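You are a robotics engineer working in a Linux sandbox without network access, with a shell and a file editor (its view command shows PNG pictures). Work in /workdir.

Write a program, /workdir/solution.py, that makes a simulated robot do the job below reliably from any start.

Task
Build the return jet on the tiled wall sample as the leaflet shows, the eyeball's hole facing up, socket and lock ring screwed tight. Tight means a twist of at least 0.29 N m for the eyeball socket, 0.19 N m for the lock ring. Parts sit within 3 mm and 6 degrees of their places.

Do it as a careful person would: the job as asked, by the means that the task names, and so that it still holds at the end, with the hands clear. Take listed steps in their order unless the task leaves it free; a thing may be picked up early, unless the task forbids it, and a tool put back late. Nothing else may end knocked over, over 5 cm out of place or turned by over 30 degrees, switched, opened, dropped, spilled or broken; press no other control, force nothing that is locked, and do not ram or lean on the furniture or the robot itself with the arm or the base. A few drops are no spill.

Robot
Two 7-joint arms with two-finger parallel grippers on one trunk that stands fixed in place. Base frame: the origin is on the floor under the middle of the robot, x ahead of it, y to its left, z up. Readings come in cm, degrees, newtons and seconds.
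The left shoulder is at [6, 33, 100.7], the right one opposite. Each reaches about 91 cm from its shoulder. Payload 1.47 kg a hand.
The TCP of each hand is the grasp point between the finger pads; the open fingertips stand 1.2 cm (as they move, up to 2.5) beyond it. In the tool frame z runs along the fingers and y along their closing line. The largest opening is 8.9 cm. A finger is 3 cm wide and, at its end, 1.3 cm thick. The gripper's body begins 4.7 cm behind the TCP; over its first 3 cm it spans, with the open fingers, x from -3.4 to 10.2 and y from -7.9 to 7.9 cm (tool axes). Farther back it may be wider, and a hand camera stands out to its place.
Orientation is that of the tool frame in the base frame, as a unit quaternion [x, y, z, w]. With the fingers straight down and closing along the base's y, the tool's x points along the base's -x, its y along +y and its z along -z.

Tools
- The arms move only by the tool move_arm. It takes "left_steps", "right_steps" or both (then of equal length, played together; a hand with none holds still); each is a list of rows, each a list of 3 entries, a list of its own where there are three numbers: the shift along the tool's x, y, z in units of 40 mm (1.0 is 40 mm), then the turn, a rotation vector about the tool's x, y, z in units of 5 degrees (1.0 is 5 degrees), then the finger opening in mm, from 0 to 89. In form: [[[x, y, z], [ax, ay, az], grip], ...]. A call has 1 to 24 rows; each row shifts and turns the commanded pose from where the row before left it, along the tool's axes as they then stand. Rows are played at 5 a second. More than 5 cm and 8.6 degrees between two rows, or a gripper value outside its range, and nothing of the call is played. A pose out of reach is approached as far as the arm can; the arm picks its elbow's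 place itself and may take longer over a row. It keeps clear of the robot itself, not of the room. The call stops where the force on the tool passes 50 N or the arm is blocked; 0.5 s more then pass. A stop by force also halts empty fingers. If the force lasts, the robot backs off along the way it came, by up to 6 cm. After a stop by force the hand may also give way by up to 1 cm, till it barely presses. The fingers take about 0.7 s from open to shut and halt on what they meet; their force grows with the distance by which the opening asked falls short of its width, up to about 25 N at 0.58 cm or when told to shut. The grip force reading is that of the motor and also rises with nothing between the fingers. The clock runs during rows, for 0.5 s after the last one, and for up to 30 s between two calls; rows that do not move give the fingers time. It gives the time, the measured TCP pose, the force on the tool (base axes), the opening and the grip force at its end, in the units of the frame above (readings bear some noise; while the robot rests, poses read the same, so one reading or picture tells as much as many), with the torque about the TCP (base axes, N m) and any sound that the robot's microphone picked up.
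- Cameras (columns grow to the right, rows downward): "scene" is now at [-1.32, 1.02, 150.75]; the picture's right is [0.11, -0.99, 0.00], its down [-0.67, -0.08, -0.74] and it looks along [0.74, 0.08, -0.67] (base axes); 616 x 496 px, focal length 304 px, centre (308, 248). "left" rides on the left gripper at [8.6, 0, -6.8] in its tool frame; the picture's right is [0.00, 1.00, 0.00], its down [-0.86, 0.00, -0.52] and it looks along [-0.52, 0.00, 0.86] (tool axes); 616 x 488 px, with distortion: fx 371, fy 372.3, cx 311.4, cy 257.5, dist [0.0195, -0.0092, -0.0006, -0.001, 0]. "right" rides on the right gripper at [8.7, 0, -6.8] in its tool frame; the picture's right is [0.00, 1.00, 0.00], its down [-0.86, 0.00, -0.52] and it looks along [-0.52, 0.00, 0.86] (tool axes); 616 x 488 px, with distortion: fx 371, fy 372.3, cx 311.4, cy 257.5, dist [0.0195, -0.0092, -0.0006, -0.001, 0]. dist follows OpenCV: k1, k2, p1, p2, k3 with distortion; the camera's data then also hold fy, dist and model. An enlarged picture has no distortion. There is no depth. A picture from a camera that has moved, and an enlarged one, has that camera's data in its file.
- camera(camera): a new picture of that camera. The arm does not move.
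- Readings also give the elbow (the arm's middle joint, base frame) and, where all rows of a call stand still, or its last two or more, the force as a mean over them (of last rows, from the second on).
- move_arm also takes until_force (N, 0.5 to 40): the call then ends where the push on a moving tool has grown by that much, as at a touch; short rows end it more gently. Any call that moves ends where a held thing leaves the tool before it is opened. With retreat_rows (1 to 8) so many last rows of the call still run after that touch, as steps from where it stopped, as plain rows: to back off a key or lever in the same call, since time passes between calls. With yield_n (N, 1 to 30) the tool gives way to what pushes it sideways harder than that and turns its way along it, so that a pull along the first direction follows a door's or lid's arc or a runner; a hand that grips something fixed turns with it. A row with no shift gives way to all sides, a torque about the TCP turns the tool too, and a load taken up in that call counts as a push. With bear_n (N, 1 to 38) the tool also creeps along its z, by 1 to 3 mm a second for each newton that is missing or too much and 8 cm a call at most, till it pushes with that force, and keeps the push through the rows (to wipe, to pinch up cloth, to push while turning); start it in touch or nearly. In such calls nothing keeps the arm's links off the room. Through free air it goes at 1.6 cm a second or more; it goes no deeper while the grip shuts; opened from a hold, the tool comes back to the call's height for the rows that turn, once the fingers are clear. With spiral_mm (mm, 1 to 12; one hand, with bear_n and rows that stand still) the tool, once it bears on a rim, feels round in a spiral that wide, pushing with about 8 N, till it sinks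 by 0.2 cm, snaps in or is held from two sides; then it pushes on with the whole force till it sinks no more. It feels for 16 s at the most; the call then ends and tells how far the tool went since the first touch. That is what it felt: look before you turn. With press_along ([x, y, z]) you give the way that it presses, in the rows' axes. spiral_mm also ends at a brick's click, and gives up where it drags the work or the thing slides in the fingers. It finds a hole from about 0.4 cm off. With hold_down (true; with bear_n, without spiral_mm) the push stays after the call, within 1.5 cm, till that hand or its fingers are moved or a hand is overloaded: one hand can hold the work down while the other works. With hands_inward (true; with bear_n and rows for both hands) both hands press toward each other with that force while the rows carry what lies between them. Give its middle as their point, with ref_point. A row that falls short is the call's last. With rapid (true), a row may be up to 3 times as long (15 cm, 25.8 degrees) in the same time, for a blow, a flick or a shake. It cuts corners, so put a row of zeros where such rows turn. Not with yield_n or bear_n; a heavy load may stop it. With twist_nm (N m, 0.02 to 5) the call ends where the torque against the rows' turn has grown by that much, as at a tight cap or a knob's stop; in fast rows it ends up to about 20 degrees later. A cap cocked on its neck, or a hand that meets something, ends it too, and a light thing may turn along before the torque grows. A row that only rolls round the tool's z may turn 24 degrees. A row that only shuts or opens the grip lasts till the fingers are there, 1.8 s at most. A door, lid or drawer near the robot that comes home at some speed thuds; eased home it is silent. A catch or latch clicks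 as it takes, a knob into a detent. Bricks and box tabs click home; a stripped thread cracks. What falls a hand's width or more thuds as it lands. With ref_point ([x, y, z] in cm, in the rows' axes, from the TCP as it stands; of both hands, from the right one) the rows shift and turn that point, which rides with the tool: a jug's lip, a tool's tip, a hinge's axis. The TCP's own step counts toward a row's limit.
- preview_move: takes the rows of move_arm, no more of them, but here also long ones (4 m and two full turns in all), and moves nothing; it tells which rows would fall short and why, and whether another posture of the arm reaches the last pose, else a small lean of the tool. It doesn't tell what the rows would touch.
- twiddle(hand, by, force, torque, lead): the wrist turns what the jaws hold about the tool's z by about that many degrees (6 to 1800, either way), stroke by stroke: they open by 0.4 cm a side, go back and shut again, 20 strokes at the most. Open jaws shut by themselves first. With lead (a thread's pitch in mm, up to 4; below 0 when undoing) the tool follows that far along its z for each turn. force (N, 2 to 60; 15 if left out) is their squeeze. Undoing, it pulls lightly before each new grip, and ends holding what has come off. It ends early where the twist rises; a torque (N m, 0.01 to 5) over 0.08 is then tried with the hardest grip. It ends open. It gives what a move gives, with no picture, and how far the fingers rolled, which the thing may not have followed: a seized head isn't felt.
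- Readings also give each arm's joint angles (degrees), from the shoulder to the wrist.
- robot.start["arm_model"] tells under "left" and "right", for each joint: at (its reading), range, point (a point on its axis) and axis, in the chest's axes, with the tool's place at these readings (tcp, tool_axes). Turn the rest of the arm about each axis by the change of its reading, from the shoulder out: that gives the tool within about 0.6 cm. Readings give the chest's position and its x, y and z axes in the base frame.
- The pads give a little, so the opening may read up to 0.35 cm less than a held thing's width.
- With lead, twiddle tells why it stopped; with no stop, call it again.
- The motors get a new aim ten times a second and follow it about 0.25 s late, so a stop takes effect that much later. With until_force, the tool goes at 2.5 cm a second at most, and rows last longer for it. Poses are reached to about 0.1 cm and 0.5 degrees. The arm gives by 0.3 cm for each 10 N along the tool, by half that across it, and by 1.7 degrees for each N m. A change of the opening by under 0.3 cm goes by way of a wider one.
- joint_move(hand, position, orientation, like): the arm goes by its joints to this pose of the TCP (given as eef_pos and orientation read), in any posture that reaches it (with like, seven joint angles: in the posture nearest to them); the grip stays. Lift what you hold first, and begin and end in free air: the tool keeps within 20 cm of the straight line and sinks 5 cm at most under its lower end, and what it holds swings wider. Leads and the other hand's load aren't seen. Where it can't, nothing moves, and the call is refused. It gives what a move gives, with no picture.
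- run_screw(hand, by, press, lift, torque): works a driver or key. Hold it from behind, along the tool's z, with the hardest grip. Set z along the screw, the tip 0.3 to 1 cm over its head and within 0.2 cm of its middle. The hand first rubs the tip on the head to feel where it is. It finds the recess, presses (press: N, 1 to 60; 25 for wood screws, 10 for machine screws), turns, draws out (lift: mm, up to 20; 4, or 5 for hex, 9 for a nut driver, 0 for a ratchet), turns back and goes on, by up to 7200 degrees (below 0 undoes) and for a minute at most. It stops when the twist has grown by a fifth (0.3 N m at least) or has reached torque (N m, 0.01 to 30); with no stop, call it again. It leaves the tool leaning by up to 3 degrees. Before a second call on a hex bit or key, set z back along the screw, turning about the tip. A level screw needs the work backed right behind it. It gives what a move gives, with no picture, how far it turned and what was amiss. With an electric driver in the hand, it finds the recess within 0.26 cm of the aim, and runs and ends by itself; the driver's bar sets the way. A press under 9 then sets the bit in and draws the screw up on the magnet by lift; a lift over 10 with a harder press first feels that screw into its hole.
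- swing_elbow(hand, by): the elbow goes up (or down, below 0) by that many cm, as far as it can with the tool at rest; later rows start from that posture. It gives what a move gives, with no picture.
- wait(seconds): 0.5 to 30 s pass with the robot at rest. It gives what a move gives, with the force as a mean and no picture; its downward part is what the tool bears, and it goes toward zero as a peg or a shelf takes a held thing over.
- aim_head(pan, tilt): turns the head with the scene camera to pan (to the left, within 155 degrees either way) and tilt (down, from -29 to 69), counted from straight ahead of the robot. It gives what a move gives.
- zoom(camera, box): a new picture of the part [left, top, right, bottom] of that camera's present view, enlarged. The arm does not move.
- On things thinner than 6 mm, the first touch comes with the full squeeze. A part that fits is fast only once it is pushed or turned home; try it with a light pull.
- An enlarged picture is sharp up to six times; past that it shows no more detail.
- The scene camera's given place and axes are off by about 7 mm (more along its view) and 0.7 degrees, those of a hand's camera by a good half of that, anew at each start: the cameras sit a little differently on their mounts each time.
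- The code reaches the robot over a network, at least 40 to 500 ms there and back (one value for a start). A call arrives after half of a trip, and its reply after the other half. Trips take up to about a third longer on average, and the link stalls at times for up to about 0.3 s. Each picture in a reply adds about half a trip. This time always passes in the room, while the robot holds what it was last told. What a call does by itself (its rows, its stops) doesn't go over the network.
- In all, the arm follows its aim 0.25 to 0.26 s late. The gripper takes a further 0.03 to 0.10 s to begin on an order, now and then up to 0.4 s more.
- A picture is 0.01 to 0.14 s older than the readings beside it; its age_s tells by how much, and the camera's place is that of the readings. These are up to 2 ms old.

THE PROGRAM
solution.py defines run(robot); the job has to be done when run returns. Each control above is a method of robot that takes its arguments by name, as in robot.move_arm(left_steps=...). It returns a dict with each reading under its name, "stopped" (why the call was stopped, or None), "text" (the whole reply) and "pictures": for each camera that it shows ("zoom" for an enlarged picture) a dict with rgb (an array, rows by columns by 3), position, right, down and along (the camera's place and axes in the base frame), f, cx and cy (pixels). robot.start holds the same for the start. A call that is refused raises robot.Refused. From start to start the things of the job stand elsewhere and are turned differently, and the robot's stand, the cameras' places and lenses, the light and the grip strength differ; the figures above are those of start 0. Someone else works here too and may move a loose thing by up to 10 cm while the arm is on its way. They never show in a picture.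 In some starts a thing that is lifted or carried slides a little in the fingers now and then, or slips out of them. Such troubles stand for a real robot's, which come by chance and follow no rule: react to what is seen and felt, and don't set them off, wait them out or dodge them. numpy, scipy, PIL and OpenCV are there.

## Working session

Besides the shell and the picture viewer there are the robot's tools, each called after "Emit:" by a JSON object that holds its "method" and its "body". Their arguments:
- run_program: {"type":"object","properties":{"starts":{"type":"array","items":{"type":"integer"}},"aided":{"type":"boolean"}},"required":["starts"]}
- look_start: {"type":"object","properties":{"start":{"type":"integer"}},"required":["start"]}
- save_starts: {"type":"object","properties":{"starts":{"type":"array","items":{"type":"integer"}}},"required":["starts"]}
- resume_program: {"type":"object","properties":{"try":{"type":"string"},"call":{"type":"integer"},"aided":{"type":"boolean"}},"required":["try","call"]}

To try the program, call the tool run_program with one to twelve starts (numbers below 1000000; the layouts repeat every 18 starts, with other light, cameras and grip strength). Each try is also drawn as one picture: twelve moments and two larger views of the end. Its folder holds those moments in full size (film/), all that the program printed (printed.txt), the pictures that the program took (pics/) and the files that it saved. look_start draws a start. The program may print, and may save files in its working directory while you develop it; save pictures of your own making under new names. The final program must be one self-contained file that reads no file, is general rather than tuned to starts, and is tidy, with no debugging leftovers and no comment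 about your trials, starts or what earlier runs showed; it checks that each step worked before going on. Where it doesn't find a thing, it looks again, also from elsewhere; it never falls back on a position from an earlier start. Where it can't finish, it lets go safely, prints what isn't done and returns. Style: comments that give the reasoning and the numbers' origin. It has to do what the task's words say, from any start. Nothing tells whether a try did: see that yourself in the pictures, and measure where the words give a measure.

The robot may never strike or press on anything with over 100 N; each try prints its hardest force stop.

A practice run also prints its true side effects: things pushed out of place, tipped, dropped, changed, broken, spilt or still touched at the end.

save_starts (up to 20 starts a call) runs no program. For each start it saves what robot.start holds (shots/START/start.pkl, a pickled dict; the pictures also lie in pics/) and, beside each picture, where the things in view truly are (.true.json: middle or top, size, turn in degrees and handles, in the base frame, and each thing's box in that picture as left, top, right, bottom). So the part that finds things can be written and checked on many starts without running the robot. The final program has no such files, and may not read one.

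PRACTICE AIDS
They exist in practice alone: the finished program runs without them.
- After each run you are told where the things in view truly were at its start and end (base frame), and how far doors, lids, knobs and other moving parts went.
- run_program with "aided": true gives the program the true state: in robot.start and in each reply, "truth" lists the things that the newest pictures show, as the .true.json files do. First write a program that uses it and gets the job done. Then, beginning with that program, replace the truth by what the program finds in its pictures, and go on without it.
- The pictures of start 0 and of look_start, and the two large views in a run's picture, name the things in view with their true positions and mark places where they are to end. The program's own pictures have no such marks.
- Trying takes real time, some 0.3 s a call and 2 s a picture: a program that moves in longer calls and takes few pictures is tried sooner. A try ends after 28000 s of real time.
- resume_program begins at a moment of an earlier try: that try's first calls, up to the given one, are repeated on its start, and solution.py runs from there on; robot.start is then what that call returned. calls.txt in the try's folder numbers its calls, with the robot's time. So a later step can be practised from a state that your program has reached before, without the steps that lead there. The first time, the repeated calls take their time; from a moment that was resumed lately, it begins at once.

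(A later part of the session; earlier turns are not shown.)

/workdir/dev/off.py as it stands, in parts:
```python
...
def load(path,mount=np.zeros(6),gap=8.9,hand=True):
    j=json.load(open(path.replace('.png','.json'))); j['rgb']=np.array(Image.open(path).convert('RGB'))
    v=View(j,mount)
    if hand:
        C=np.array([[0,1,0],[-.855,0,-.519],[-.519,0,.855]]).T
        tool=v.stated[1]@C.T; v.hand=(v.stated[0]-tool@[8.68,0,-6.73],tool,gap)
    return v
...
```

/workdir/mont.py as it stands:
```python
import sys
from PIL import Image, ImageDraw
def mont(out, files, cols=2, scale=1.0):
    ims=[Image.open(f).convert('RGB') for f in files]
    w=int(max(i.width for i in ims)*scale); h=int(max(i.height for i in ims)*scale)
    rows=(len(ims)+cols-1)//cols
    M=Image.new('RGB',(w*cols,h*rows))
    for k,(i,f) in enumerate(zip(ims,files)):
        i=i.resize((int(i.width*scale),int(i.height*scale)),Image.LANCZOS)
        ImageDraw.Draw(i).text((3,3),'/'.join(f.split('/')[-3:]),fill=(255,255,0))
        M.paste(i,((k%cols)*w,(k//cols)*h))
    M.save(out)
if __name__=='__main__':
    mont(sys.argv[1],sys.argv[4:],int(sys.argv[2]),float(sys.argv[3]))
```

```bash
cd /workdir/dev && cat p3_find.py p4_arm.py e8.py
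```

```text
# ---------------------------------------------------------------- finding things by colour

def tones(rgb):
    """Logarithms of green, red / green and blue / green; the 6 damps the grain in the dark."""
    red, green, blue = np.moveaxis(np.log(np.asarray(rgb, np.float32) + 6), -1, 0)
    return np.stack([green, red - green, blue - green], axis=-1)


WOOD = np.array([4.9, 0.2, -0.35])      # the bench's tones in average light


def wood_tones(view):
    """The bench's own tones in this picture, which give the light and the camera's colour cast."""
    all_tones = tones(view.smooth[::4, ::4]).reshape(-1, 3)
    warm = (abs(all_tones - WOOD) < [0.9, 0.15, 0.2]).all(axis=1)
    return np.median(all_tones[warm], axis=0) if warm.mean() > 0.1 else WOOD


def has_colour(colour, rgb, wood):
    """Against the wood, (red, blue) is about (-0.14, 0.25) for white, grey and black, (-0.43, 0.82)
    for the navy rings and (-0.6, 0.45) for the tiles; black is a third as bright as the wood."""
    light, red, blue = np.moveaxis(tones(rgb) - wood, -1, 0)
    if colour == "wood":
        return (blue < 0.14) & (red > -0.1)
    if colour == "navy":
        return (blue > 0.5) & (blue + red > 0.15)
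    if colour == "tiles":
        return (red < -0.35) & (blue > 0.2) & (blue + red < 0.15)
    darkest, brightest = {"black": (-9, -0.5), "grey": (-1.2, 0.3), "white": (-0.6, 9)}[colour]
    return (0.14 < blue) & (blue < 0.5) & (-0.35 < red) & (red < -0.04) & (darkest < light) & (light < brightest)


def spots(view, shape, wood, level):
    """Up to three patches of the part's colour and size, best first: (pixel, whether wood is round it)."""
    radius = shape.radius * view.scale(view.at_level(view.centre, level))
    span = np.arange(-int(1.4 * radius), int(1.4 * radius) + 1)
    distance = np.hypot(*np.meshgrid(span, span)) / radius
    disc, around = distance < 1, (distance > 1.1) & (distance < 1.4)
    coloured, wooden = (has_colour(c, view.smooth, wood).astype(np.float32) for c in (shape.colour, "wood"))
    score = cv2.filter2D(coloured, -1, disc / disc.sum() - around / around.sum())
    wooden = cv2.filter2D(wooden, -1, around / around.sum())
    found = []
    while len(found) < 3 and score.max() > 0.22:
        row, column = np.unravel_index(score.argmax(), score.shape)
        cv2.circle(score, (int(column), int(row)), int(2 * radius), 0, -1)
        if view.sees(view.at_level((column, row), level)[None])[0]:
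            found.append(((column, row), wooden[row, column] > 0.3))
    return found


def recognise(view, shape, guesses, slack, wood, others=()):
    """The fit of the part near one of the guesses; its match is 0 where the colour is not the part's."""
    found = fit(view, shape, guesses, slack, others)
    skin = shape.skin(found.pose)
    skin = skin[view.sees(skin, [(shape, found.pose), *others])]
    if len(skin) < 4 or has_colour(shape.colour, view.sample(view.project(skin)[None]), wood).mean() < 0.5:
        return Fit(found.pose, 0.0)
    return found


def tile_patch(view):
    """The middle of the tiles; their 19.2 cm square gives the distance.  None if they are not seen."""
    mask = has_colour("tiles", view.rgb, WOOD).astype(np.uint8)
    mask = cv2.morphologyEx(mask, cv2.MORPH_CLOSE, np.ones((5, 5), np.uint8))
    patches = cv2.findContours(mask, cv2.RETR_EXTERNAL, cv2.CHAIN_APPROX_SIMPLE)[0]
    for patch in sorted(patches, key=cv2.contourArea, reverse=True)[:2]:
        corners = np.array([view.at_level(pixel, view.eye[2] - 70)[:2] for pixel in patch[:, 0]], np.float32)
        middle, sides, _ = cv2.minAreaRect(corners)
        if cv2.contourArea(patch) > 600 and min(sides) > 0.8 * max(sides):
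            return view.eye + (np.array([*middle, view.eye[2] - 70]) - view.eye) * 19.2 / np.mean(sides)
    return None


def line_bearing(view, centre, inner, outer, fold):
    """Bearing of the straight lines on a level ring round centre: fold 2 if parallel, 4 if a grid."""
    x, y = np.meshgrid(*[np.arange(-outer, outer, 0.08)] * 2)
    points = centre + np.stack([x, y, 0 * x], axis=-1)
    along_y, along_x = np.gradient(view.sample(view.project(points))[..., 0])
    use = (np.hypot(x, y) >= inner) & (np.hypot(x, y) < outer) & view.sees(points.reshape(-1, 3)).reshape(x.shape)
    slopes = (along_x + 1j * along_y)[use]
    return float(np.degrees(np.angle(np.sum(abs(slopes) ** 2 * np.exp(1j * fold * np.angle(slopes))))) / fold + 90)


# ---------------------------------------------------------------- one arm with its camera

DOWN = np.diag([-1.0, 1.0, -1.0])       # fingers straight down, closing along the base's y
WIDEST = 8.9


class Arm:
    """Moves are straight lines.  An attitude is a roll (0: the camera points away from the
    shoulder) and a lean (a rotation vector); keeping the roll inside ROLLS keeps the last
    joint, which stops at 175 degrees, from swinging the elbow out."""

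    ROLLS = 160

    def __init__(self, robot, name):
        self.robot, self.name, self.reply = robot, name, robot.start
        self.side = 1 if name == "left" else -1
        self.shoulder = np.add(robot.start["chest position"], robot.start["arm_model"][name]["point"][0])
        self.opening = WIDEST
        self.mount, self.wood = np.zeros(6), WOOD
        self.lens = robot.start["pictures"][name]
        camera = View(self.lens)
        self.camera = (camera.eye - self.tcp) @ self.tool, self.tool.T @ camera.axes

    @property
    def tcp(self):
        return np.array(self.reply[self.name + "_eef_pos"], float)

    @property
    def tool(self):
        return Rotation.from_quat(self.reply[self.name + "_orientation"]).as_matrix()

    @property
    def gap(self):
        return self.reply[self.name + "_finger_gap"]

    @property
    def roll(self):
        return self.angles(self.tcp, self.tool)[0]

    def call(self, control, **arguments):
        self.reply = getattr(self.robot, control)(**arguments)
        return self.reply["stopped"]

    def attitude(self, point, roll, lean=(0, 0, 0)):
        return rot(lean) @ rot(UP * (bearing(point - self.shoulder) + 180 - roll)) @ DOWN

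    def angles(self, point, tool):
        lean = swing(-UP, tool[:, 2])
        return wrap(bearing(point - self.shoulder) - bearing((rot(-lean) @ tool)[:, 0])), lean

    def pitched(self, point, roll, pitch):
        """The attitude leant about the closing line; a pitch over 0 raises the camera's side."""
        return self.attitude(point, roll, pitch * heading(bearing(point - self.shoulder) - roll - 90))

    def reaches(self, tcp, tool):
        """From the arm model: the wrist lies 24.7 behind the TCP and 7.6 toward the shoulder, and
        the stretched arm spans 64.9, of which 1 is kept in reserve."""
        flange = tcp - 24.7 * tool[:, 2] - self.shoulder
        along = flange @ tool[:, 2]
        across = np.linalg.norm(flange - along * tool[:, 2])
        return np.hypot(along, across - 7.6) < 63.9 and abs(self.angles(tcp, tool)[0]) <= self.ROLLS

    def play(self, poses, **options):
        """Go through the (tcp, tool) poses, one row each.  Returns why it stopped, or None."""
        poses = [(self.tcp, self.tool), *poses]
        rows = [[((q - p) @ a / 4).tolist(), (rotvec(a.T @ b) / 5).tolist(), 10 * self.opening]
                for (p, a), (q, b) in zip(poses, poses[1:])]
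        for first in range(0, len(rows), 24):
            if self.call("move_arm", **{self.name + "_steps": rows[first:first + 24]}, **options):
                break
        return self.reply["stopped"]

    def line(self, tcp, tool, step):
        """Poses on the way from here to there, at most step cm and 8 degrees apart."""
        start = self.tcp
        (roll, lean), (new_roll, new_lean) = self.angles(start, self.tool), self.angles(tcp, tool)
        joint = -self.side * self.reply[self.name + "_joint angles"][6]
        roll = joint + wrap(roll - joint)
        turn = (abs(new_roll - roll) + np.linalg.norm(new_lean - lean)
                + 2 * abs(wrap(bearing(tcp - self.shoulder) - bearing(start - self.shoulder))))
        count = int(max(np.linalg.norm(tcp - start) / step, turn / 8)) + 1
        shares = np.arange(1, count + 1) / count
        points = start + np.outer(shares, tcp - start)
        return [(p, self.attitude(p, roll + s * (new_roll - roll), lean + s * (new_lean - lean)))
                for p, s in zip(points, shares)]

    def go(self, tcp, tool=None, step=4.0, within=0.6):
        """A move through free air.  The joints stick by about 1 mm, so a fine one is repeated."""
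        tool = self.tool if tool is None else tool
        for _ in range(4):
            stopped = self.play(self.line(tcp, tool, step))
            if stopped:
                raise Trouble(f"the {self.name} hand {stopped}")
            if np.linalg.norm(self.tcp - tcp) < within and np.linalg.norm(rotvec(self.tool.T @ tool)) < 0.4 + 3 * within:
                return
        if np.linalg.norm(self.tcp - tcp) > within + 0.5:
            raise Trouble(f"the {self.name} hand does not get to {np.round(tcp, 1)}")

    def feel(self, tcp, force=3.0, step=0.25):
        """Move slowly toward tcp until something is touched.  Returns whether it was."""
        return bool(self.play(self.line(tcp, self.tool, step), until_force=force))

    def grip(self, opening):
        self.opening = opening
        self.play([(self.tcp, self.tool)])

    def unwind(self, tcp):
        """Go by the joints to the plain elbow-up posture, which keeps the elbow off the walls."""
        self.call("joint_move", hand=self.name, position=tcp.tolist(),
                  orientation=Rotation.from_matrix(self.attitude(tcp, 0)).as_quat().tolist(),
                  like=[-self.side * bearing(tcp - self.shoulder), 25, 0, 95, 0, 60, 0])

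    def look(self, point=None, radius=None):
        """The camera's whole view without distortion, or the part within radius of point, enlarged."""
        size = np.array(self.lens["rgb"].shape[1::-1])
        corner, span = np.zeros(2), size
        if point is not None:
            place, axes = self.camera
            q = ((point - self.tcp) @ self.tool - place) @ axes
            depth = max(q[2], 5.0)
            span = size * np.clip(2 * radius * self.lens["f"] / depth / size[1], 1 / 6, 1)
            pixel = self.lens["f"] * q[:2] / depth + [self.lens["cx"], self.lens["cy"]]
            corner = np.clip(pixel - span / 2, 0, size - span)
        reply = self.robot.zoom(camera=self.name, box=[int(c) for c in (*corner, *(corner + span))])
        return View(reply["pictures"]["zoom"], self.mount, (self.tcp, self.tool, self.gap))

import pickle
def run(robot):
    T={t['name']:t for t in robot.start['truth']}
    arms=[Arm(robot,n) for n in ('left','right')]; F=np.array([65.5,0,78.3]); D={'views':[]}
    def rec(tag,a,v):
        D['views'].append((tag,a.name,v.rgb,v.f,v.centre,v.stated,v.hand))
    for a in arms:
        a.go(a.tcp*[1,1,0]+[0,0,108]); a.unwind(a.shoulder+[40,0,5]); print(a.tcp,a.reply[a.name+'_joint angles'],a.reply['time'])
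    r=robot.camera(camera='scene'); D['scene']=r['pictures']['scene']; T.update({t['name']:t for t in r['truth']}); D['T']=T
    for a in arms:
        p=F+[0,22*a.side,20]; a.go(p,a.attitude(p,0,a.outward(p,30))); rec('wide',a,a.look())
        for part in PARTS:
            c=np.array(T[part.name]['centre'])
            if c[1]*a.side>0: rec(part.name,a,a.look(c,part.radius+2.5))
        for h,roll,lean in ((13,0,25),(9,-100,0),(9,80,0)):
            p=F+[0,0,h]-heading(bearing(F-a.shoulder))*(1 if lean else 0)
            a.go(p,a.attitude(p,roll,a.outward(p,lean))); rec('cal',a,a.look(F,6.5))
        tool=a.attitude(F,0); a.go(F+[0,0,3.2],tool,within=0.1); rec('cal',a,a.look(F,6.5))
        for k in range(2):
            t=a.feel(F+[0,0,1.2],step=0.1); print(a.name,'touch',t,a.tcp,a.gap,'floor z',a.tcp[2]-tip_depth(a.gap)-0.7,a.reply['text'][-200:] if k==0 else '')
            a.go(F+[0,0,3.2],tool,within=0.1)
        a.go(F+[0,0,12]); p=a.shoulder+[40,0,5]; a.go(p,a.attitude(p,0)); print(a.tcp,a.reply[a.name+'_joint angles'],a.reply['time'])
    pickle.dump(D,open('data.pkl','wb'))
```

View /workdir/start0/pics/000_scene.png

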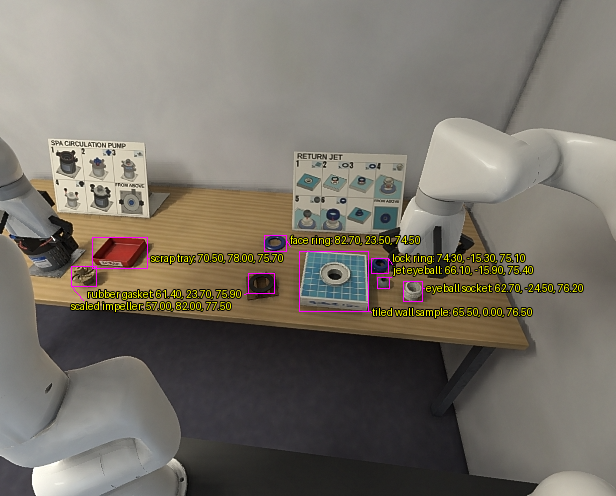

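```bash
cd /workdir && ls dev runs tmp | head -150; python3 - <<'E'
import json,glob
for s in range(18):
    T={}
    for f in glob.glob(f'shots/{s}/pics/*.true.json'):
        d=json.load(open(f))
        for t in (d if isinstance(d,list) else d.get('things',d.get('truth',[]))):
            T[t['name']]=t
    if s==0: print(json.dumps(T,indent=0)[:2500])
    print(s,' | '.join(f"{n[:8]} {T[n].get('centre',T[n].get('middle'))}" for n in ['rubber gasket','face ring','eyeball socket','jet eyeball','lock ring'] if n in T))
E
```

```text
dev:
MM.pkl
ba.py
dat.py
ds7.pkl
e1.py
e2.py
e3.py
e4.py
e5.py
e6.py
e7.py
e8.py
g1.py
g2.py
g3.py
g4.py
g5.py
g6.py
g7.py
g8.py
geo.py
lib0.py
lib1.py
m7.pkl
m7b.pkl
off.py
p1_head.py
p2_see.py
p3_find.py
p4_arm.py

runs:
001_start0
003_start0
004_start0
005_start7
006_start7
007_start7
008_start7
009_start7
010_start7
011_start7
012_start7
013_start7
014_start0
014_start10
014_start14
014_start15
014_start16
014_start2
014_start4
014_start9
015_start10
016_start0
016_start14
016_start15
016_start16
016_start2
016_start4
016_start9

tmp:
a.png
b.png
c.png
{
"rubber gasket": {
"name": "rubber gasket",
"centre": [
61.4,
23.7,
75.9
],
"size": [
8.4,
8.4,
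0.4
],
"yaw": -72.0,
"tilt": 0,
"foot_top_z": [
75.7,
76.1
]
},
"face ring": {
"name": "face ring",
"centre": [
82.7,
23.5,
74.5
],
"size": [
8.4,
8.4,
1.1
],
"yaw": -96.0,
"tilt": 0,
"foot_top_z": [
74.0,
75.1
],
"box": [
-14,
381,
42,
423
]
},
"jet eyeball": {
"name": "jet eyeball",
"centre": [
66.1,
-15.9,
75.4
],
"size": [
3.8,
3.8,
2.9
],
"yaw": -114.0,
"tilt": 0,
"foot_top_z": [
74.0,
76.9
]
},
"eyeball socket": {
"name": "eyeball socket",
"centre": [
62.7,
-24.5,
76.2
],
"size": [
5.7,
5.7,
4.4
],
"yaw": -103.0,
"tilt": 0,
"foot_top_z": [
74.0,
78.4
]
},
"lock ring": {
"name": "lock ring",
"centre": [
74.3,
-15.3,
75.1
],
"size": [
5.8,
5.8,
2.2
],
"yaw": -94.0,
"tilt": 0,
"foot_top_z": [
74.0,
76.2
]
},
"scaled impeller": {
"name": "scaled impeller",
"centre": [
57.0,
82.0,
77.5
],
"size": [
7.0,
7.0,
7.0
],
"yaw": -90.0,
"tilt": 0,
"foot_top_z": [
74.0,
81.0
],
"box": [
417,
240,
486,
299
]
},
"scrap tray": {
"name": "scrap tray",
"centre": [
70.5,
78.0,
75.7
],
"size": [
14.0,
12.0,
3.5
],
"yaw": -90.0,
"tilt": 0,
"foot_top_z": [
74.0,
77.5
],
"box": [
336,
305,
461,
392
]
},
"tiled wall sample": {
"name": "tiled wall sample",
"centre": [
65.5,
0.0,
76.5
],
"size": [
20.8,
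20.8,
5.0
],
"yaw": -90.0,
"tilt": 0,
"foot_top_z": [
74.0,
79.0
]
}
}
0 rubber g [61.4, 23.7, 75.9] | face rin [82.7, 23.5, 74.5] | eyeball  [62.7, -24.5, 76.2] | jet eyeb [66.1, -15.9, 75.4] | lock rin [74.3, -15.3, 75.1]
1 rubber g [62.1, 22.7, 75.9] | face rin [81.8, 17.8, 74.5] | eyeball  [58.3, -20.9, 76.2] | jet eyeb [66.4, -16.9, 75.4] | lock rin [77.2, -24.7, 75.1]
2 rubber g [58.7, 25.7, 75.9] | face rin [73.8, 25.9, 74.5] | eyeball  [61.9, -23.1, 76.2] | jet eyeb [70.1, -22.0, 75.4] | lock rin [81.6, -22.0, 75.1]
3 rubber g [63.0, 27.0, 75.9] | face rin [80.1, 22.4, 74.5] | eyeball  [56.5, -20.4, 76.2] | jet eyeb [69.1, -16.7, 75.4] | lock rin [68.4, -27.9, 75.1]
4 rubber g [62.6, 25.8, 75.9] | face rin [75.6, 23.6, 74.5] | eyeball  [60.4, -18.3, 76.2] | jet eyeb [72.7, -18.3, 75.4] | lock rin [89.8, -14.6, 75.1]
5 rubber g [59.5, 25.6, 75.9] | face rin [77.1, 24.9, 74.5] | eyeball  [57.8, -18.0, 76.2] | jet eyeb [67.1, -20.2, 75.4] | lock rin [79.0, -25.3, 75.1]
6 rubber g [58.1, 18.7, 75.9] | face rin [81.9, 19.8, 74.5] | eyeball  [59.8, -18.7, 76.2] | jet eyeb [69.7, -15.0, 75.4] | lock rin [69.8, -28.0, 75.1]
7 rubber g [58.6, 20.0, 75.9] | face rin [71.1, 24.8, 74.5] | eyeball  [57.8, -22.1, 76.2] | jet eyeb [73.0, -15.7, 75.4] | lock rin [74.2, -24.5, 75.1]
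8 rubber g [56.4, 22.3, 75.9] | face rin [74.6, 25.2, 74.5] | eyeball  [56.7, -17.8, 76.2] | jet eyeb [65.8, -17.7, 75.4] | lock rin [69.9, -28.2, 75.1]
9 rubber g [57.0, 19.3, 75.9] | face rin [73.6, 23.8, 74.5] | eyeball  [62.0, -21.5, 76.2] | jet eyeb [70.9, -23.5, 75.4] | lock rin [80.5, -17.1, 75.1]
10 rubber g [63.6, 21.1, 75.9] | face rin [76.9, 20.2, 74.5] | eyeball  [57.2, -20.9, 76.2] | jet eyeb [69.4, -24.2, 75.4] | lock rin [77.4, -22.7, 75.1]
11 rubber g [58.1, 23.8, 75.9] | face rin [81.8, 20.2, 74.5] | eyeball  [57.7, -23.5, 76.2] | jet eyeb [69.9, -19.7, 75.4] | lock rin [76.9, -23.1, 75.1]
12 rubber g [60.3, 21.0, 75.9] | face rin [83.9, 23.1, 74.5] | eyeball  [59.9, -21.2, 76.2] | jet eyeb [67.9, -17.3, 75.4] | lock rin [75.4, -23.6, 75.1]
13 rubber g [63.4, 20.0, 75.9] | face rin [75.8, 26.5, 74.5] | eyeball  [54.0, -18.4, 76.2] | jet eyeb [70.1, -25.7, 75.4] | lock rin [80.2, -20.6, 75.1]
14 rubber g [59.5, 19.7, 75.9] | face rin [77.9, 17.3, 74.5] | eyeball  [54.1, -17.5, 76.2] | jet eyeb [63.5, -17.4, 75.4] | lock rin [71.2, -27.4, 75.1]
15 rubber g [57.5, 19.3, 75.9] | face rin [76.8, 20.8, 74.5] | eyeball  [56.8, -18.4, 76.2] | jet eyeb [67.0, -15.5, 75.4] | lock rin [73.6, -24.2, 75.1]
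16 rubber g [60.6, 21.2, 75.9] | face rin [75.6, 27.7, 74.5] | eyeball  [57.9, -17.6, 76.2] | jet eyeb [68.6, -17.7, 75.4] | lock rin [73.6, -25.8, 75.1]
17 rubber g [61.4, 23.4, 75.9] | face rin [74.7, 21.4, 74.5] | eyeball  [53.7, -21.9, 76.2] | jet eyeb [67.3, -17.4, 75.4] | lock rin [71.4, -28.2, 75.1]
```

```bash
cd /workdir && cat dev/off.py dev/dat.py; for f in dev/e*.py; do echo "== $f"; wc -l $f; done; cat dev/e5.py 2>/dev/null | head -150
```

```text
import json, glob, pickle, time, sys
from PIL import Image
for _f in ('p1_head.py','p2_see.py','p3_find.py'): exec(open('/workdir/dev/'+_f).read())
np.set_printoptions(suppress=True,precision=3,linewidth=200)
def load(path,mount=np.zeros(6),gap=8.9,hand=True):
    j=json.load(open(path.replace('.png','.json'))); j['rgb']=np.array(Image.open(path).convert('RGB'))
    v=View(j,mount)
    if hand:
        C=np.array([[0,1,0],[-.855,0,-.519],[-.519,0,.855]]).T
        tool=v.stated[1]@C.T; v.hand=(v.stated[0]-tool@[8.68,0,-6.73],tool,gap)
    return v
def draw(v,items,text=''):
    im=v.rgb.copy()
    for shape,pose,*o in items:
        P,px,n=v.outline(shape,pose,*o)
        if len(P)==0: continue
        off,c=v.edges(px,n,2.0); ok=(c>FAINT)&(abs(off)<max(1,0.03*v.scale(pose.foot)))
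        for u,k in zip(px,ok): cv2.circle(im,(int(round(u[0]*16)),int(round(u[1]*16))),20,(0,255,0) if k else (255,0,0),-1,cv2.LINE_AA,4)
    cv2.putText(im,text,(5,18),0,0.55,(255,255,0),2)
    return im
def grid(ims,cols,out,scale=1.0):
    ims=[cv2.resize(i,(int(616*scale),int(488*scale)),interpolation=cv2.INTER_AREA) for i in ims]
    while len(ims)%cols: ims.append(ims[0]*0)
    Image.fromarray(np.vstack([np.hstack(ims[i:i+cols]) for i in range(0,len(ims),cols)])).save(out)
from off import *
import os
def data():
    out={}
    for f in sorted(glob.glob('/workdir/runs/01[56]_start*/data.pkl')):
        D=pickle.load(open(f,'rb')); vs=[]
        for tag,h,rgb,fo,c,st,hand in D['views']:
            pic=dict(rgb=rgb,f=fo,cx=c[0]+.5,cy=c[1]+.5,position=st[0],right=st[1][:,0],down=st[1][:,1],along=st[1][:,2])
            vs.append((tag,h,View(pic,hand=hand)))
        D['views']=vs; out[int(f.split('start')[1].split('/')[0])]=D
    return out
if __name__=='__main__':
    A=data(); grid([v.rgb for s in A for t,h,v in A[s]['views'] if t=='wide'],4,'/workdir/tmp/a.png',0.7); print(list(A))
== dev/e1.py
34 dev/e1.py
== dev/e2.py
37 dev/e2.py
== dev/e3.py
35 dev/e3.py
== dev/e4.py
5 dev/e4.py
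== dev/e5.py
34 dev/e5.py
== dev/e6.py
13 dev/e6.py
== dev/e7.py
14 dev/e7.py
== dev/e8.py
24 dev/e8.py
def run(robot):
    L=Arm(robot,'left'); R=Arm(robot,'right'); F=np.array([65.5,0,79]); T=truth(robot.start)
    R.grip=75
    for i in range(4):
        R.last=robot.wait(seconds=3); R.show('wait')
    R.go([65.5,0,90],R.yaw_for(F,0),grip=89); R.snap([65.5,0,80.5],5.5)
    n='jet eyeball'; c=np.array([73.0,-15.7,75.45]); yaw=R.yaw_for(c,-80)
    R.go([c[0],c[1],87],yaw,grip=60); R.show('above')
    R.go([c[0],c[1],81],yaw,tol=0.07); 
    R.go([c[0],c[1],75.1+tip(3.8)],yaw,step=0.5,until_force=4); R.show('down'); R.snap(c,3)
    R.set_grip(0); R.show('grip')
    R.go([c[0],c[1],87],yaw); tr(R.snap(R.pos-[0,0,2],3),n)
    yaw=R.yaw_for(F,-60)
    R.go([65.5,0,87],yaw,tol=0.07); tr(R.snap(R.pos-[0,0,2],3),n)
    R.go([65.5,0,85.5],yaw,tol=0.07); R.show('over')
    R.shift([0,0,-3],step=0.2,until_force=3); R.show('touch'); tr(R.snap([65.5,0,81.5],4),n)
    R.set_grip(50); R.go([65.5,0,89],yaw,grip=70); tr(R.snap([65.5,0,81.5],4),n)
    n='lock ring'; c=np.array([74.2,-24.5,75.1]); yaw=R.yaw_for(c,-80)
    R.go([c[0],c[1],88],yaw,grip=80); R.show('above')
    R.go([c[0],c[1],80],yaw,tol=0.07); 
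    R.go([c[0],c[1],74.35+tip(5.8)],yaw,step=0.5,until_force=4); R.show('down'); R.snap(c,4)
    R.set_grip(0); R.show('grip')
    R.go([c[0],c[1],88],yaw); tr(R.snap(R.pos-[0,0,2],4),n)
    yaw=R.yaw_for(F,-150)
    R.go([65.5,0,88],yaw,tol=0.07); tr(R.snap(R.pos-[0,0,2],4),n)
    L.go([65.5,16,86],L.yaw_for([65.5,16],-110),[-50,0]); L.snap(R.pos-[0,0,1.5],4); L.snap([65.5,0,81],5); L.go([58,25,92],L.yaw_for([58,25],0))
    R.go([65.5,0,86.5],yaw,tol=0.07); R.show('over')
    R.shift([0,0,-4],step=0.2,until_force=4); R.show('touch'); tr(R.snap([65.5,0,81.5],4),n,'jet eyeball')
    for i in range(3):
        R.play([[[0,0,0],[0,0,3],0]]*6,bear_n=4,twist_nm=0.15); R.show('turn')
    tr(R.snap([65.5,0,81.5],4),n,'jet eyeball')
    for tq in (0.08,0.08,0.08,0.08,0.15,0.2,0.3,0.4):
        R.last=robot.twiddle(hand='right',by=270,force=12,torque=tq,lead=2.0); print(tq,R.pos,extra(R.last))
        tr(R.snap([65.5,0,81.5],4),n,'jet eyeball','eyeball socket')
```

```bash
cd /workdir && ls start0/pics; python3 - <<'E'
import pickle
d=pickle.load(open('shots/0/start.pkl','rb'))
print(d.keys()); print(d['text'][:1500])
E
ls runs/011_start7 runs/011_start7/film | head -30; sed -n 1,60p runs/011_start7/printed.txt | cut -c1-260
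```

```text
000_left.json
000_left.png
000_right.json
000_right.png
000_scene.json
000_scene.png
dict_keys(['stopped', 'text', 'time', 'left_eef_pos', 'left_orientation', 'left_wrist_force', 'left_ft_torque', 'left_finger_gap', 'left_grip_force', 'left_joint angles', 'left_elbow', 'right_eef_pos', 'right_orientation', 'right_wrist_force', 'right_ft_torque', 'right_finger_gap', 'right_grip_force', 'right_joint angles', 'right_elbow', 'chest position', 'chest axes', 'head pan, tilt', 'pictures', 'arm_model'])
time: 0.0
left_eef_pos: [44.48, 67.41, 103.25]
left_orientation: [0.0, 1.0, 0.0, 0.0]
left_wrist_force: [-0.4, 0.1, 0.0]
left_ft_torque: [0.02, 0.01, -0.03]
left_finger_gap: 8.9
left_grip_force: 0.0
left_joint angles: [-28.8, 7.5, -14.1, 97.3, 1.9, 75.4, 136.8]
left_elbow: [13.17, 38.44, 129.25]
right_eef_pos: [43.4, -16.09, 107.05]
right_orientation: [0.0, 1.0, 0.0, 0.001]
right_wrist_force: [-1.2, 0.3, -0.6]
right_ft_torque: [0.01, -0.02, 0.01]
right_finger_gap: 8.87
right_grip_force: 0.0
right_joint angles: [85.2, -23.0, -50.0, 113.4, -17.6, 82.2, -139.9]
right_elbow: [9.28, -41.68, 128.92]
chest position: [-0.01, 0.0, 100.68]
chest axes: [[1.0, 0.0, 0.0], [0.0, 1.0, 0.0], [0.0, 0.0, 1.0]]
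head pan, tilt: [6.5, 42.3]
runs/011_start7:
calls.txt
film
film.png
pics
printed.txt
solution.py

runs/011_start7/film:
00_187s.png
01_214s.png
02_238s.png
03_268s.png
04_284s.png
05_300s.png
06_318s.png
07_359s.png
08_378s.png
09_427s.png
10_452s.png
11_465s.png
wait r [65.52 -0.02 82.34] yaw 193.7 [0.4 0.5] F [-0.1, 0.3, -0.2] T [0.0, -0.04, -0.01] gap 6.99 0.1 q3,7 2 16 
wait r [65.52 -0.02 82.34] yaw 193.7 [0.4 0.5] F [-0.1, 0.2, 0.3] T [-0.03, 0.01, 0.02] gap 6.99 0.0 q3,7 2 16 
wait r [65.52 -0.02 82.34] yaw 193.7 [0.4 0.5] F [-0.3, 1.2, 1.0] T [0.02, -0.02, 0.02] gap 6.99 0.0 q3,7 2 16 
wait r [65.52 -0.02 82.34] yaw 193.7 [0.4 0.5] F [0.2, 0.1, 0.4] T [0.0, -0.02, -0.02] gap 6.99 0.1 q3,7 2 16 
above r [ 73.1  -15.67  87.16] yaw 274.1 [0.2 0.2] F [0.1, 0.9, 0.1] T [-0.03, 0.0, -0.04] gap 6.01 0.1 q3,7 14 -75 
down r [ 72.94 -15.71  77.41] yaw 274.5 [ 0.1 -0.1] F [0.6, 1.0, -0.2] T [0.03, 0.0, 0.0] gap 6.01 0.1 q3,7 13 -74 
grip r [ 72.95 -15.69  77.42] yaw 274.5 [0.1 0.3] F [0.3, -0.5, 0.1] T [0.02, 0.0, 0.01] gap 3.84 27.0 q3,7 13 -75 
   TRUTH jet eyeball [72.8, -15.7, 85.1] [83.6, 86.5] yaw -84.0 tilt 1
   TRUTH jet eyeball [65.5, 0.0, 85.0] [83.6, 86.5] yaw -90.0 tilt 0
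over r [65.56 -0.   85.46] yaw 269.0 [-0.2  0.3] F [-0.2, 0.0, -0.8] T [0.03, 0.01, -0.01] gap 3.84 27.3 q3,7 14 -55 
touch r [65.6   0.14 84.23] yaw 269.0 [-0.2  0.3] F [-0.6, -0.3, 0.7] T [0.03, 0.02, 0.0] gap 3.84 27.6 q3,7 14 -54 stopped in row 9 (right hand): force; cp now lies on the row's line, as far along as the tool got
   TRUTH jet eyeball [65.6, 0.1, 82.3] [80.8, 83.7] yaw -89.0 tilt 0
   TRUTH jet eyeball [65.5, 0.0, 82.0] [80.3, 83.6] yaw -90.0 tilt 7
above r [ 74.12 -24.54  88.13] yaw 267.2 [ 0.2 -0.2] F [0.1, 0.1, 0.4] T [0.05, -0.02, 0.0] gap 7.97 0.0 q3,7 12 -76 
down r [ 74.34 -24.52  76.36] yaw 267.2 [0.1 0.1] F [0.3, 0.7, -0.5] T [0.02, 0.0, 0.03] gap 7.97 0.1 q3,7 11 -75 
grip r [ 74.35 -24.54  76.39] yaw 266.8 [ 0.2 -0. ] F [0.7, 0.2, 0.2] T [0.01, 0.0, -0.01] gap 5.7 28.0 q3,7 11 -75 
   TRUTH lock ring [74.2, -24.4, 86.5] [85.3, 87.7] yaw -125.0 tilt 1
   TRUTH lock ring [65.5, 0.0, 86.8] [85.7, 87.9] yaw -33.0 tilt 0
over r [65.47 -0.03 86.49] yaw 358.9 [-0.1  0. ] F [-0.5, 0.6, -1.0] T [-0.03, -0.03, 0.0] gap 5.7 27.7 q3,7 29 -139 
touch r [65.54 -0.06 83.77] yaw 358.9 [ 0. -0.] F [-0.4, 0.2, 0.9] T [0.03, -0.05, 0.03] gap 5.7 27.9 q3,7 29 -139 stopped in row 16 (right hand): force; cp now lies on the row's line, as far along as the tool got
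   TRUTH lock ring [65.5, -0.1, 82.5] [81.4, 83.7] yaw -34.0 tilt 0
   TRUTH jet eyeball [65.5, -0.1, 82.0] [80.3, 83.6] yaw -90.0 tilt 6
turn r [65.51 -0.09 83.72] yaw 268.9 [ 0.2 -0. ] F [-1.6, -0.9, 2.4] T [-0.03, 0.06, -0.03] gap 5.7 27.8 q3,7 14 -55 
turn r [65.47 -0.04 83.68] yaw 179.0 [ 0. -0.] F [-4.9, -1.1, 3.2] T [-0.01, -0.01, -0.01] gap 5.7 27.1 q3,7 -2 29 
turn r [65.5  -0.01 83.63] yaw 89.0 [ 0.2 -0. ] F [-3.3, 0.2, 3.2] T [0.18, -0.07, 0.02] gap 5.7 27.6 q3,7 -18 113 
   TRUTH lock ring [65.5, -0.1, 82.4] [81.3, 83.5] yaw 56.0 tilt 0
   TRUTH jet eyeball [65.5, -0.1, 82.0] [80.3, 83.6] yaw -90.0 tilt 6
0.08 [65.49 -0.06 83.52] fingers rolled: 270.0 | strokes: 3
   TRUTH lock ring [65.5, -0.1, 82.2] [81.1, 83.4] yaw 146.0 tilt 0
   TRUTH jet eyeball [65.5, -0.1, 82.0] [80.3, 83.6] yaw -90.0 tilt 6
   TRUTH eyeball socket [65.5, -0.1, 79.6] [77.4, 81.8] yaw -124.0 tilt 0
0.08 [65.46 -0.01 83.38] fingers rolled: 270.0 | strokes: 3
   TRUTH lock ring [65.5, -0.1, 82.1] [81.0, 83.2] yaw -124.0 tilt 0
   TRUTH jet eyeball [65.5, -0.1, 82.0] [80.3, 83.6] yaw -90.0 tilt 6
   TRUTH eyeball socket [65.5, -0.1, 79.6] [77.4, 81.8] yaw -124.0 tilt 0
0.08 [65.51 -0.06 83.38] fingers rolled: 53.0 | strokes: 3 | stopped: the twist at the wrist rose to the torque asked for
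   TRUTH lock ring [65.5, -0.1, 82.0] [80.9, 83.2] yaw 163.0 tilt 0
   TRUTH jet eyeball [65.5, -0.1, 82.0] [80.3, 83.6] yaw -90.0 tilt 6
   TRUTH eyeball socket [65.5, -0.1, 79.6] [77.4, 81.8] yaw -124.0 tilt 0
0.08 [65.52 -0.05 83.41] fingers rolled: 0.0 | strokes: 2 | stopped: the twist at the wrist rose to the torque asked for
   TRUTH lock ring [65.5, -0.1, 82.0] [80.9, 83.2] yaw 161.0 tilt 0
   TRUTH jet eyeball [65.5, -0.1, 82.0] [80.3, 83.6] yaw -90.0 tilt 6
   TRUTH eyeball socket [65.5, -0.1, 79.6] [77.4, 81.8] yaw -124.0 tilt 0
0.15 [65.53 -0.06 83.43] fingers rolled: 1.0 | strokes: 2 | stopped: the twist at the wrist rose to the torque asked for
   TRUTH lock ring [65.5, -0.1, 82.0] [80.9, 83.2] yaw 160.0 tilt 0
   TRUTH jet eyeball [65.5, -0.1, 82.0] [80.3, 83.6] yaw -90.0 tilt 6
   TRUTH eyeball socket [65.5, -0.1, 79.6] [77.4, 81.8] yaw -124.0 tilt 0
0.2 [65.54 -0.07 83.46] fingers rolled: 2.0 | strokes: 2 | stopped: the twist at the wrist rose to the torque asked for
   TRUTH lock ring [65.5, -0.1, 82.0] [80.9, 83.2] yaw 157.0 tilt 0
   TRUTH jet eyeball [65.5, -0.1, 82.0] [80.3, 83.6] yaw -90.0 tilt 6
   TRUTH eyeball socket [65.5, -0.1, 79.6] [77.4, 81.8] yaw -124.0 tilt 0
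0.3 [65.53 -0.05 83.51] fingers rolled: 2.0 | strokes: 2 | stopped: the twist at the wrist rose to the torque asked for
   TRUTH lock ring [65.5, -0.1, 82.0] [80.9, 83.2] yaw 150.0 tilt 0
   TRUTH jet eyeball [65.5, -0.1, 82.0] [80.3, 83.6] yaw -90.0 tilt 6
   TRUTH eyeball socket [65.5, -0.1, 79.6] [77.4, 81.8] yaw -124.0 tilt 0
0.4 [65.55 -0.06 83.53] fingers rolled: 1.0 | strokes: 2 | stopped: the twist at the wrist rose to the torque asked for
   TRUTH lock ring [65.5, -0.1, 82.0] [80.9, 83.2] yaw 146.0 tilt 0
   TRUTH jet eyeball [65.5, -0.1, 82.0] [80.3, 83.6] yaw -90.0 tilt 6
   TRUTH eyeball socket [65.5, -0.1, 79.6] [77.4, 81.8] yaw -124.0 tilt 0
```

```bash
cd /workdir && ls runs/006_start7/pics | head -130 | tr '\n' ' '; python3 mont.py tmp/a.png 3 0.75 runs/006_start7/pics/026* runs/006_start7/pics/030* runs/006_start7/pics/060* runs/006_start7/pics/064* runs/006_start7/pics/089* runs/006_start7/pics/104* 2>&1 | tail -1
```

```text
000_left.json 000_left.png 000_right.json 000_right.png 000_scene.json 000_scene.png 005_zoom.json 005_zoom.png 008_zoom.json 008_zoom.png 010_zoom.json 010_zoom.png 015_zoom.json 015_zoom.png 022_zoom.json 022_zoom.png 026_zoom.json 026_zoom.png 030_zoom.json 030_zoom.png 032_zoom.json 032_zoom.png 036_zoom.json 036_zoom.png 038_zoom.json 038_zoom.png 041_zoom.json 041_zoom.png 044_zoom.json 044_zoom.png 050_zoom.json 050_zoom.png 056_zoom.json 056_zoom.png 060_zoom.json 060_zoom.png 064_zoom.json 064_zoom.png 067_zoom.json 067_zoom.png 071_zoom.json 071_zoom.png 075_zoom.json 075_zoom.png 080_zoom.json 080_zoom.png 089_zoom.json 089_zoom.png 097_zoom.json 097_zoom.png 104_zoom.json 104_zoom.png 113_zoom.json 113_zoom.png PIL.UnidentifiedImageError: cannot identify image file 'runs/006_start7/pics/026_zoom.json'
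```

```bash
cd /workdir && P=runs/006_start7/pics; Q=runs/011_start7/pics; python3 mont.py tmp/a.png 4 0.62 $P/026_zoom.png $P/030_zoom.png $P/060_zoom.png $P/064_zoom.png $P/089_zoom.png $P/104_zoom.png $Q/149_zoom.png $Q/154_zoom.png $Q/161_zoom.png $Q/164_zoom.png $Q/175_zoom.png $Q/178_zoom.png $Q/188_zoom.png $Q/213_zoom.png $P/044_zoom.png $P/080_zoom.png
```

```text
(no output)
```

View /workdir/tmp/a.png

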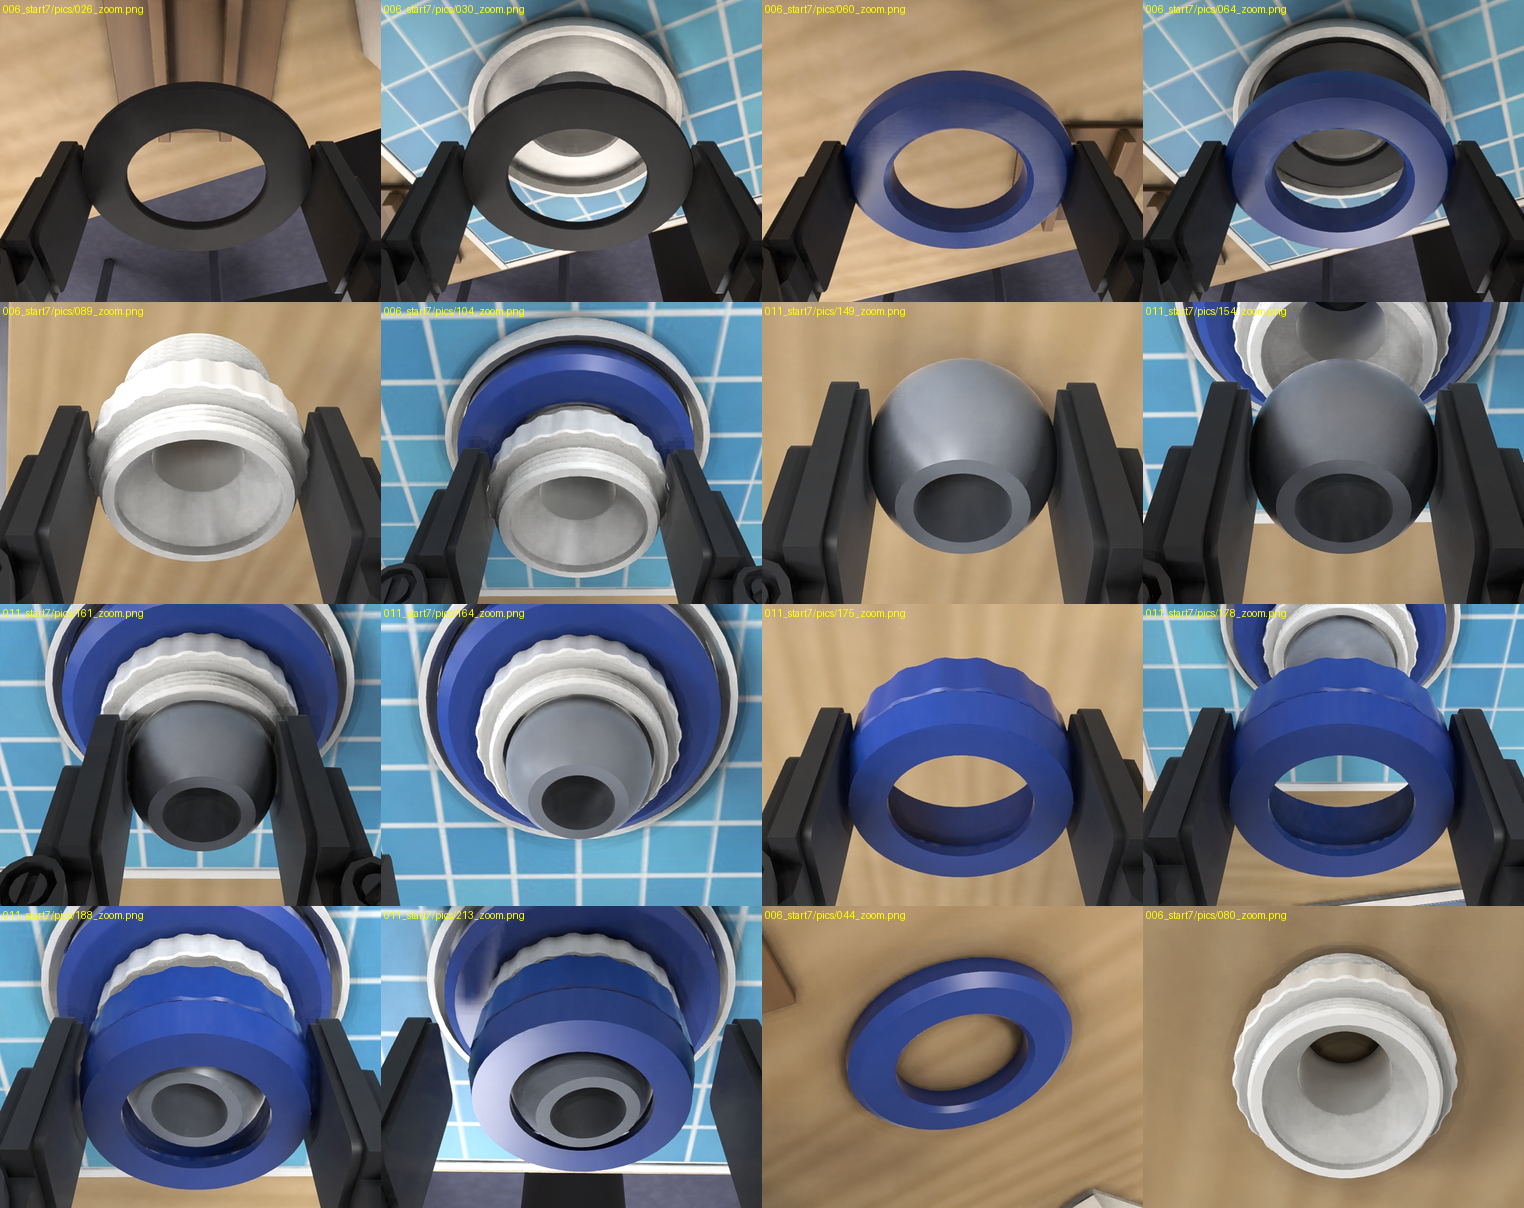

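```bash
cd /workdir/dev && ls -t g*.py | head -3; cat g6.py g7.py g8.py | cut -c1-240; tail -30 ../runs/016_start4/calls.txt | cut -c1-160
```

```text
g8.py
g7.py
g6.py
from dat import *
A=data()
def wood(rgb):
    L=np.log(rgb.reshape(-1,3).astype(float)+6); m=(L[:,0]-L[:,2]>0.2)&(L[:,1]>L[:,2]+0.1)&(L[:,0]>4.2)
    return np.median(L[m],axis=0)
rows={}; MM={}
for s,D in A.items():
    for h in ('left','right'):
        S=[]
        for t,hh,v in D['views']:
            if t=='cal' and hh==h:
                f=fit(v,FITTING,[Pose(np.array([65.5,0,78.3+d]),UP) for d in (-0.6,0,0.6)],2.0); S.append((v,f.pose)); print('%.2f'%f.match,end=' ')
        m,foot,e=calibrate(S,np.array([65.5,0,78.3])); print(s,h,m,foot,'%.3f'%e); MM[s,h]=m
        W=[v for t,hh,v in D['views'] if t=='wide' and hh==h][0]; W.remount(m); w=wood(W.rgb)
        rows.setdefault('wood',[]).append([w[1],w[0]-w[1],w[2]-w[1]])
        for t,hh,v in D['views']:
            for p in PARTS:
                if t==p.name and hh==h:
                    v.remount(m); T=D['T'][t]; pose=Pose(np.array([*T['centre'][:2],T['foot_top_z'][0]]),UP)
                    f=fit(v,p,[pose],2.0); print('      ',t,f.pose.foot-pose.foot,'tilt %.1f match %.2f'%(angle(f.pose.axis,UP),f.match))
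                    for tag,vv in (('wide',W),('zoom',v)):
                        k=p.skin(f.pose); k=k[vv.sees(k,[(p,f.pose)])]
                        if len(k):
                            c=np.median(np.log(vv.sample(vv.project(k)[None])[0]+6),axis=0)-w; rows.setdefault(t+' '+tag,[]).append([c[1],c[0]-c[1],c[2]-c[1]])
        k=np.array([[65.5+7*np.cos(a),7*np.sin(a),77.8] for a in np.arange(40)]); k=k[W.sees(k)]
        c=np.median(np.log(W.sample(W.project(k)[None])[0]+6),axis=0)-w; rows.setdefault('tiles',[]).append([c[1],c[0]-c[1],c[2]-c[1]])
for k,r in rows.items():
    r=np.array(r); print(k,len(r),*np.quantile(r,[0,.5,1],axis=0).T.round(2))
pickle.dump(MM,open('MM.pkl','wb'))
from dat import *
A=data(); MM=pickle.load(open('MM.pkl','rb')); ims=[]
for s,D in A.items():
    sc=View(D['scene']); print(s,'scene',tile_patch(sc))
    for h in ('left','right'):
        W=[v for t,hh,v in D['views'] if t=='wide' and hh==h][0]; W.remount(MM[s,h]); w=wood_tones(W)
        im=W.rgb.copy()
        for c,col in (('navy',(0,0,255)),('black',(255,0,0)),('grey',(0,255,0)),('white',(255,255,255)),('tiles',(0,255,255))):
            m=has_colour(c,W.smooth,w); im[m]=(im[m]*0.3+np.array(col)*0.7)
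        out=''
        for p in PARTS:
            sp=spots(W,p,w,75.5); c=np.array(D['T'][p.name]['centre'])
            out+=' | %s %s'%(p.name[:9],' '.join('%.1f'%apart(W.at_level(q,c[2]),c) for q in sp))
            for q in sp: cv2.circle(im,tuple(map(int,q)),int(p.radius*11),(255,0,255),1)
        print('  ',h,out); ims.append(im)
        v=[v for t,hh,v in D['views'] if t=='cal' and hh==h][0]; v.remount(MM[s,h]); o='tiles %.1f'%(line_bearing(v,np.array([65.5,0,77.8]),5.8,9,4)%90)
        for t,hh,v in D['views']:
            if t==GASKET.name and hh==h:
                v.remount(MM[s,h]); o+=' rails err %.1f'%((line_bearing(v,np.array([*D['T'][t]['centre'][:2],75.7]),0,2.2,2)-D['T'][t]['yaw'])%180-90)
        print('      ',o)
for s in range(18):
    print(s,tile_patch(load('../shots/%d/pics/000_scene.png'%s,hand=False)),end='; ')
grid(ims[:12],4,'../tmp/a.png',0.7)
from dat import *
A=data(); MM={}; E=[]
for s,D in A.items():
    for h in ('left','right'):
        V=[v for t,hh,v in D['views'] if t=='cal' and hh==h]; F=np.array([65.5,0,78.3])
        S=[(v,fit(v,FITTING,[Pose(F+UP*d,UP) for d in (-0.6,0,0.6)],2.0).pose) for v in V[:3]]
        m0,foot0,e=calibrate(S,F,True); V[3].remount(m0); f=fit(V[3],FITTING,[Pose(foot0,UP)],0.5)
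        S=[(v,refine(v,FITTING,Pose(foot0,UP)).pose) for v in V[:3]]+[(V[3],f.pose)]
        m,foot,e=calibrate(S,F,True); print(s,h,'near',f.pose.foot-foot0,'%.2f'%f.match,m,foot-F,'%.3f'%e); MM[s,h]=m
        W=[v for t,hh,v in D['views'] if t=='wide' and hh==h][0]; w=wood_tones(W); out='    '
        for t,hh,v in D['views']:
            for p in PARTS:
                if t==p.name and hh==h:
                    v.remount(m); T=D['T'][t]; pose=Pose(np.array([*T['centre'][:2],T['foot_top_z'][0]]),UP)
                    f=recognise(v,p,[pose],2.0,w); E.append(f.pose.foot-pose.foot); out+='%s %.2f ('%(t[:9],f.match)
                    for q in PARTS:
                        if q is not p: out+='%.2f/%.2f '%(fit(v,q,[pose],2.0).match,recognise(v,q,[pose],2.0,w).match)
                    out+='inv %.2f) '%fit(v,p,[p.resting(pose.foot,-UP,pose.foot[2])],2.0).match
        print(out)
print(np.mean(E,0),np.std(E,0))
pickle.dump(MM,open('MM.pkl','wb'))
21 35.0 s move_arm
22 38.8 s move_arm
23 39.8 s move_arm
24 41.1 s move_arm
25 44.1 s move_arm
26 46.9 s move_arm
27 47.0 s zoom
28 47.3 s zoom
29 47.5 s zoom
30 47.7 s zoom
31 49.8 s move_arm
32 51.4 s move_arm
33 51.5 s zoom
34 55.5 s move_arm
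35 55.6 s zoom
36 61.0 s move_arm
37 61.1 s zoom
38 64.0 s move_arm
39 64.9 s move_arm
40 65.7 s move_arm
41 65.9 s zoom
42 70.1 s move_arm
43 71.1 s move_arm
44 74.5 s move_arm
45 75.4 s move_arm
46 76.2 s move_arm
47 77.1 s move_arm
48 77.9 s move_arm
49 79.9 s move_arm
50 82.9 s move_arm
```

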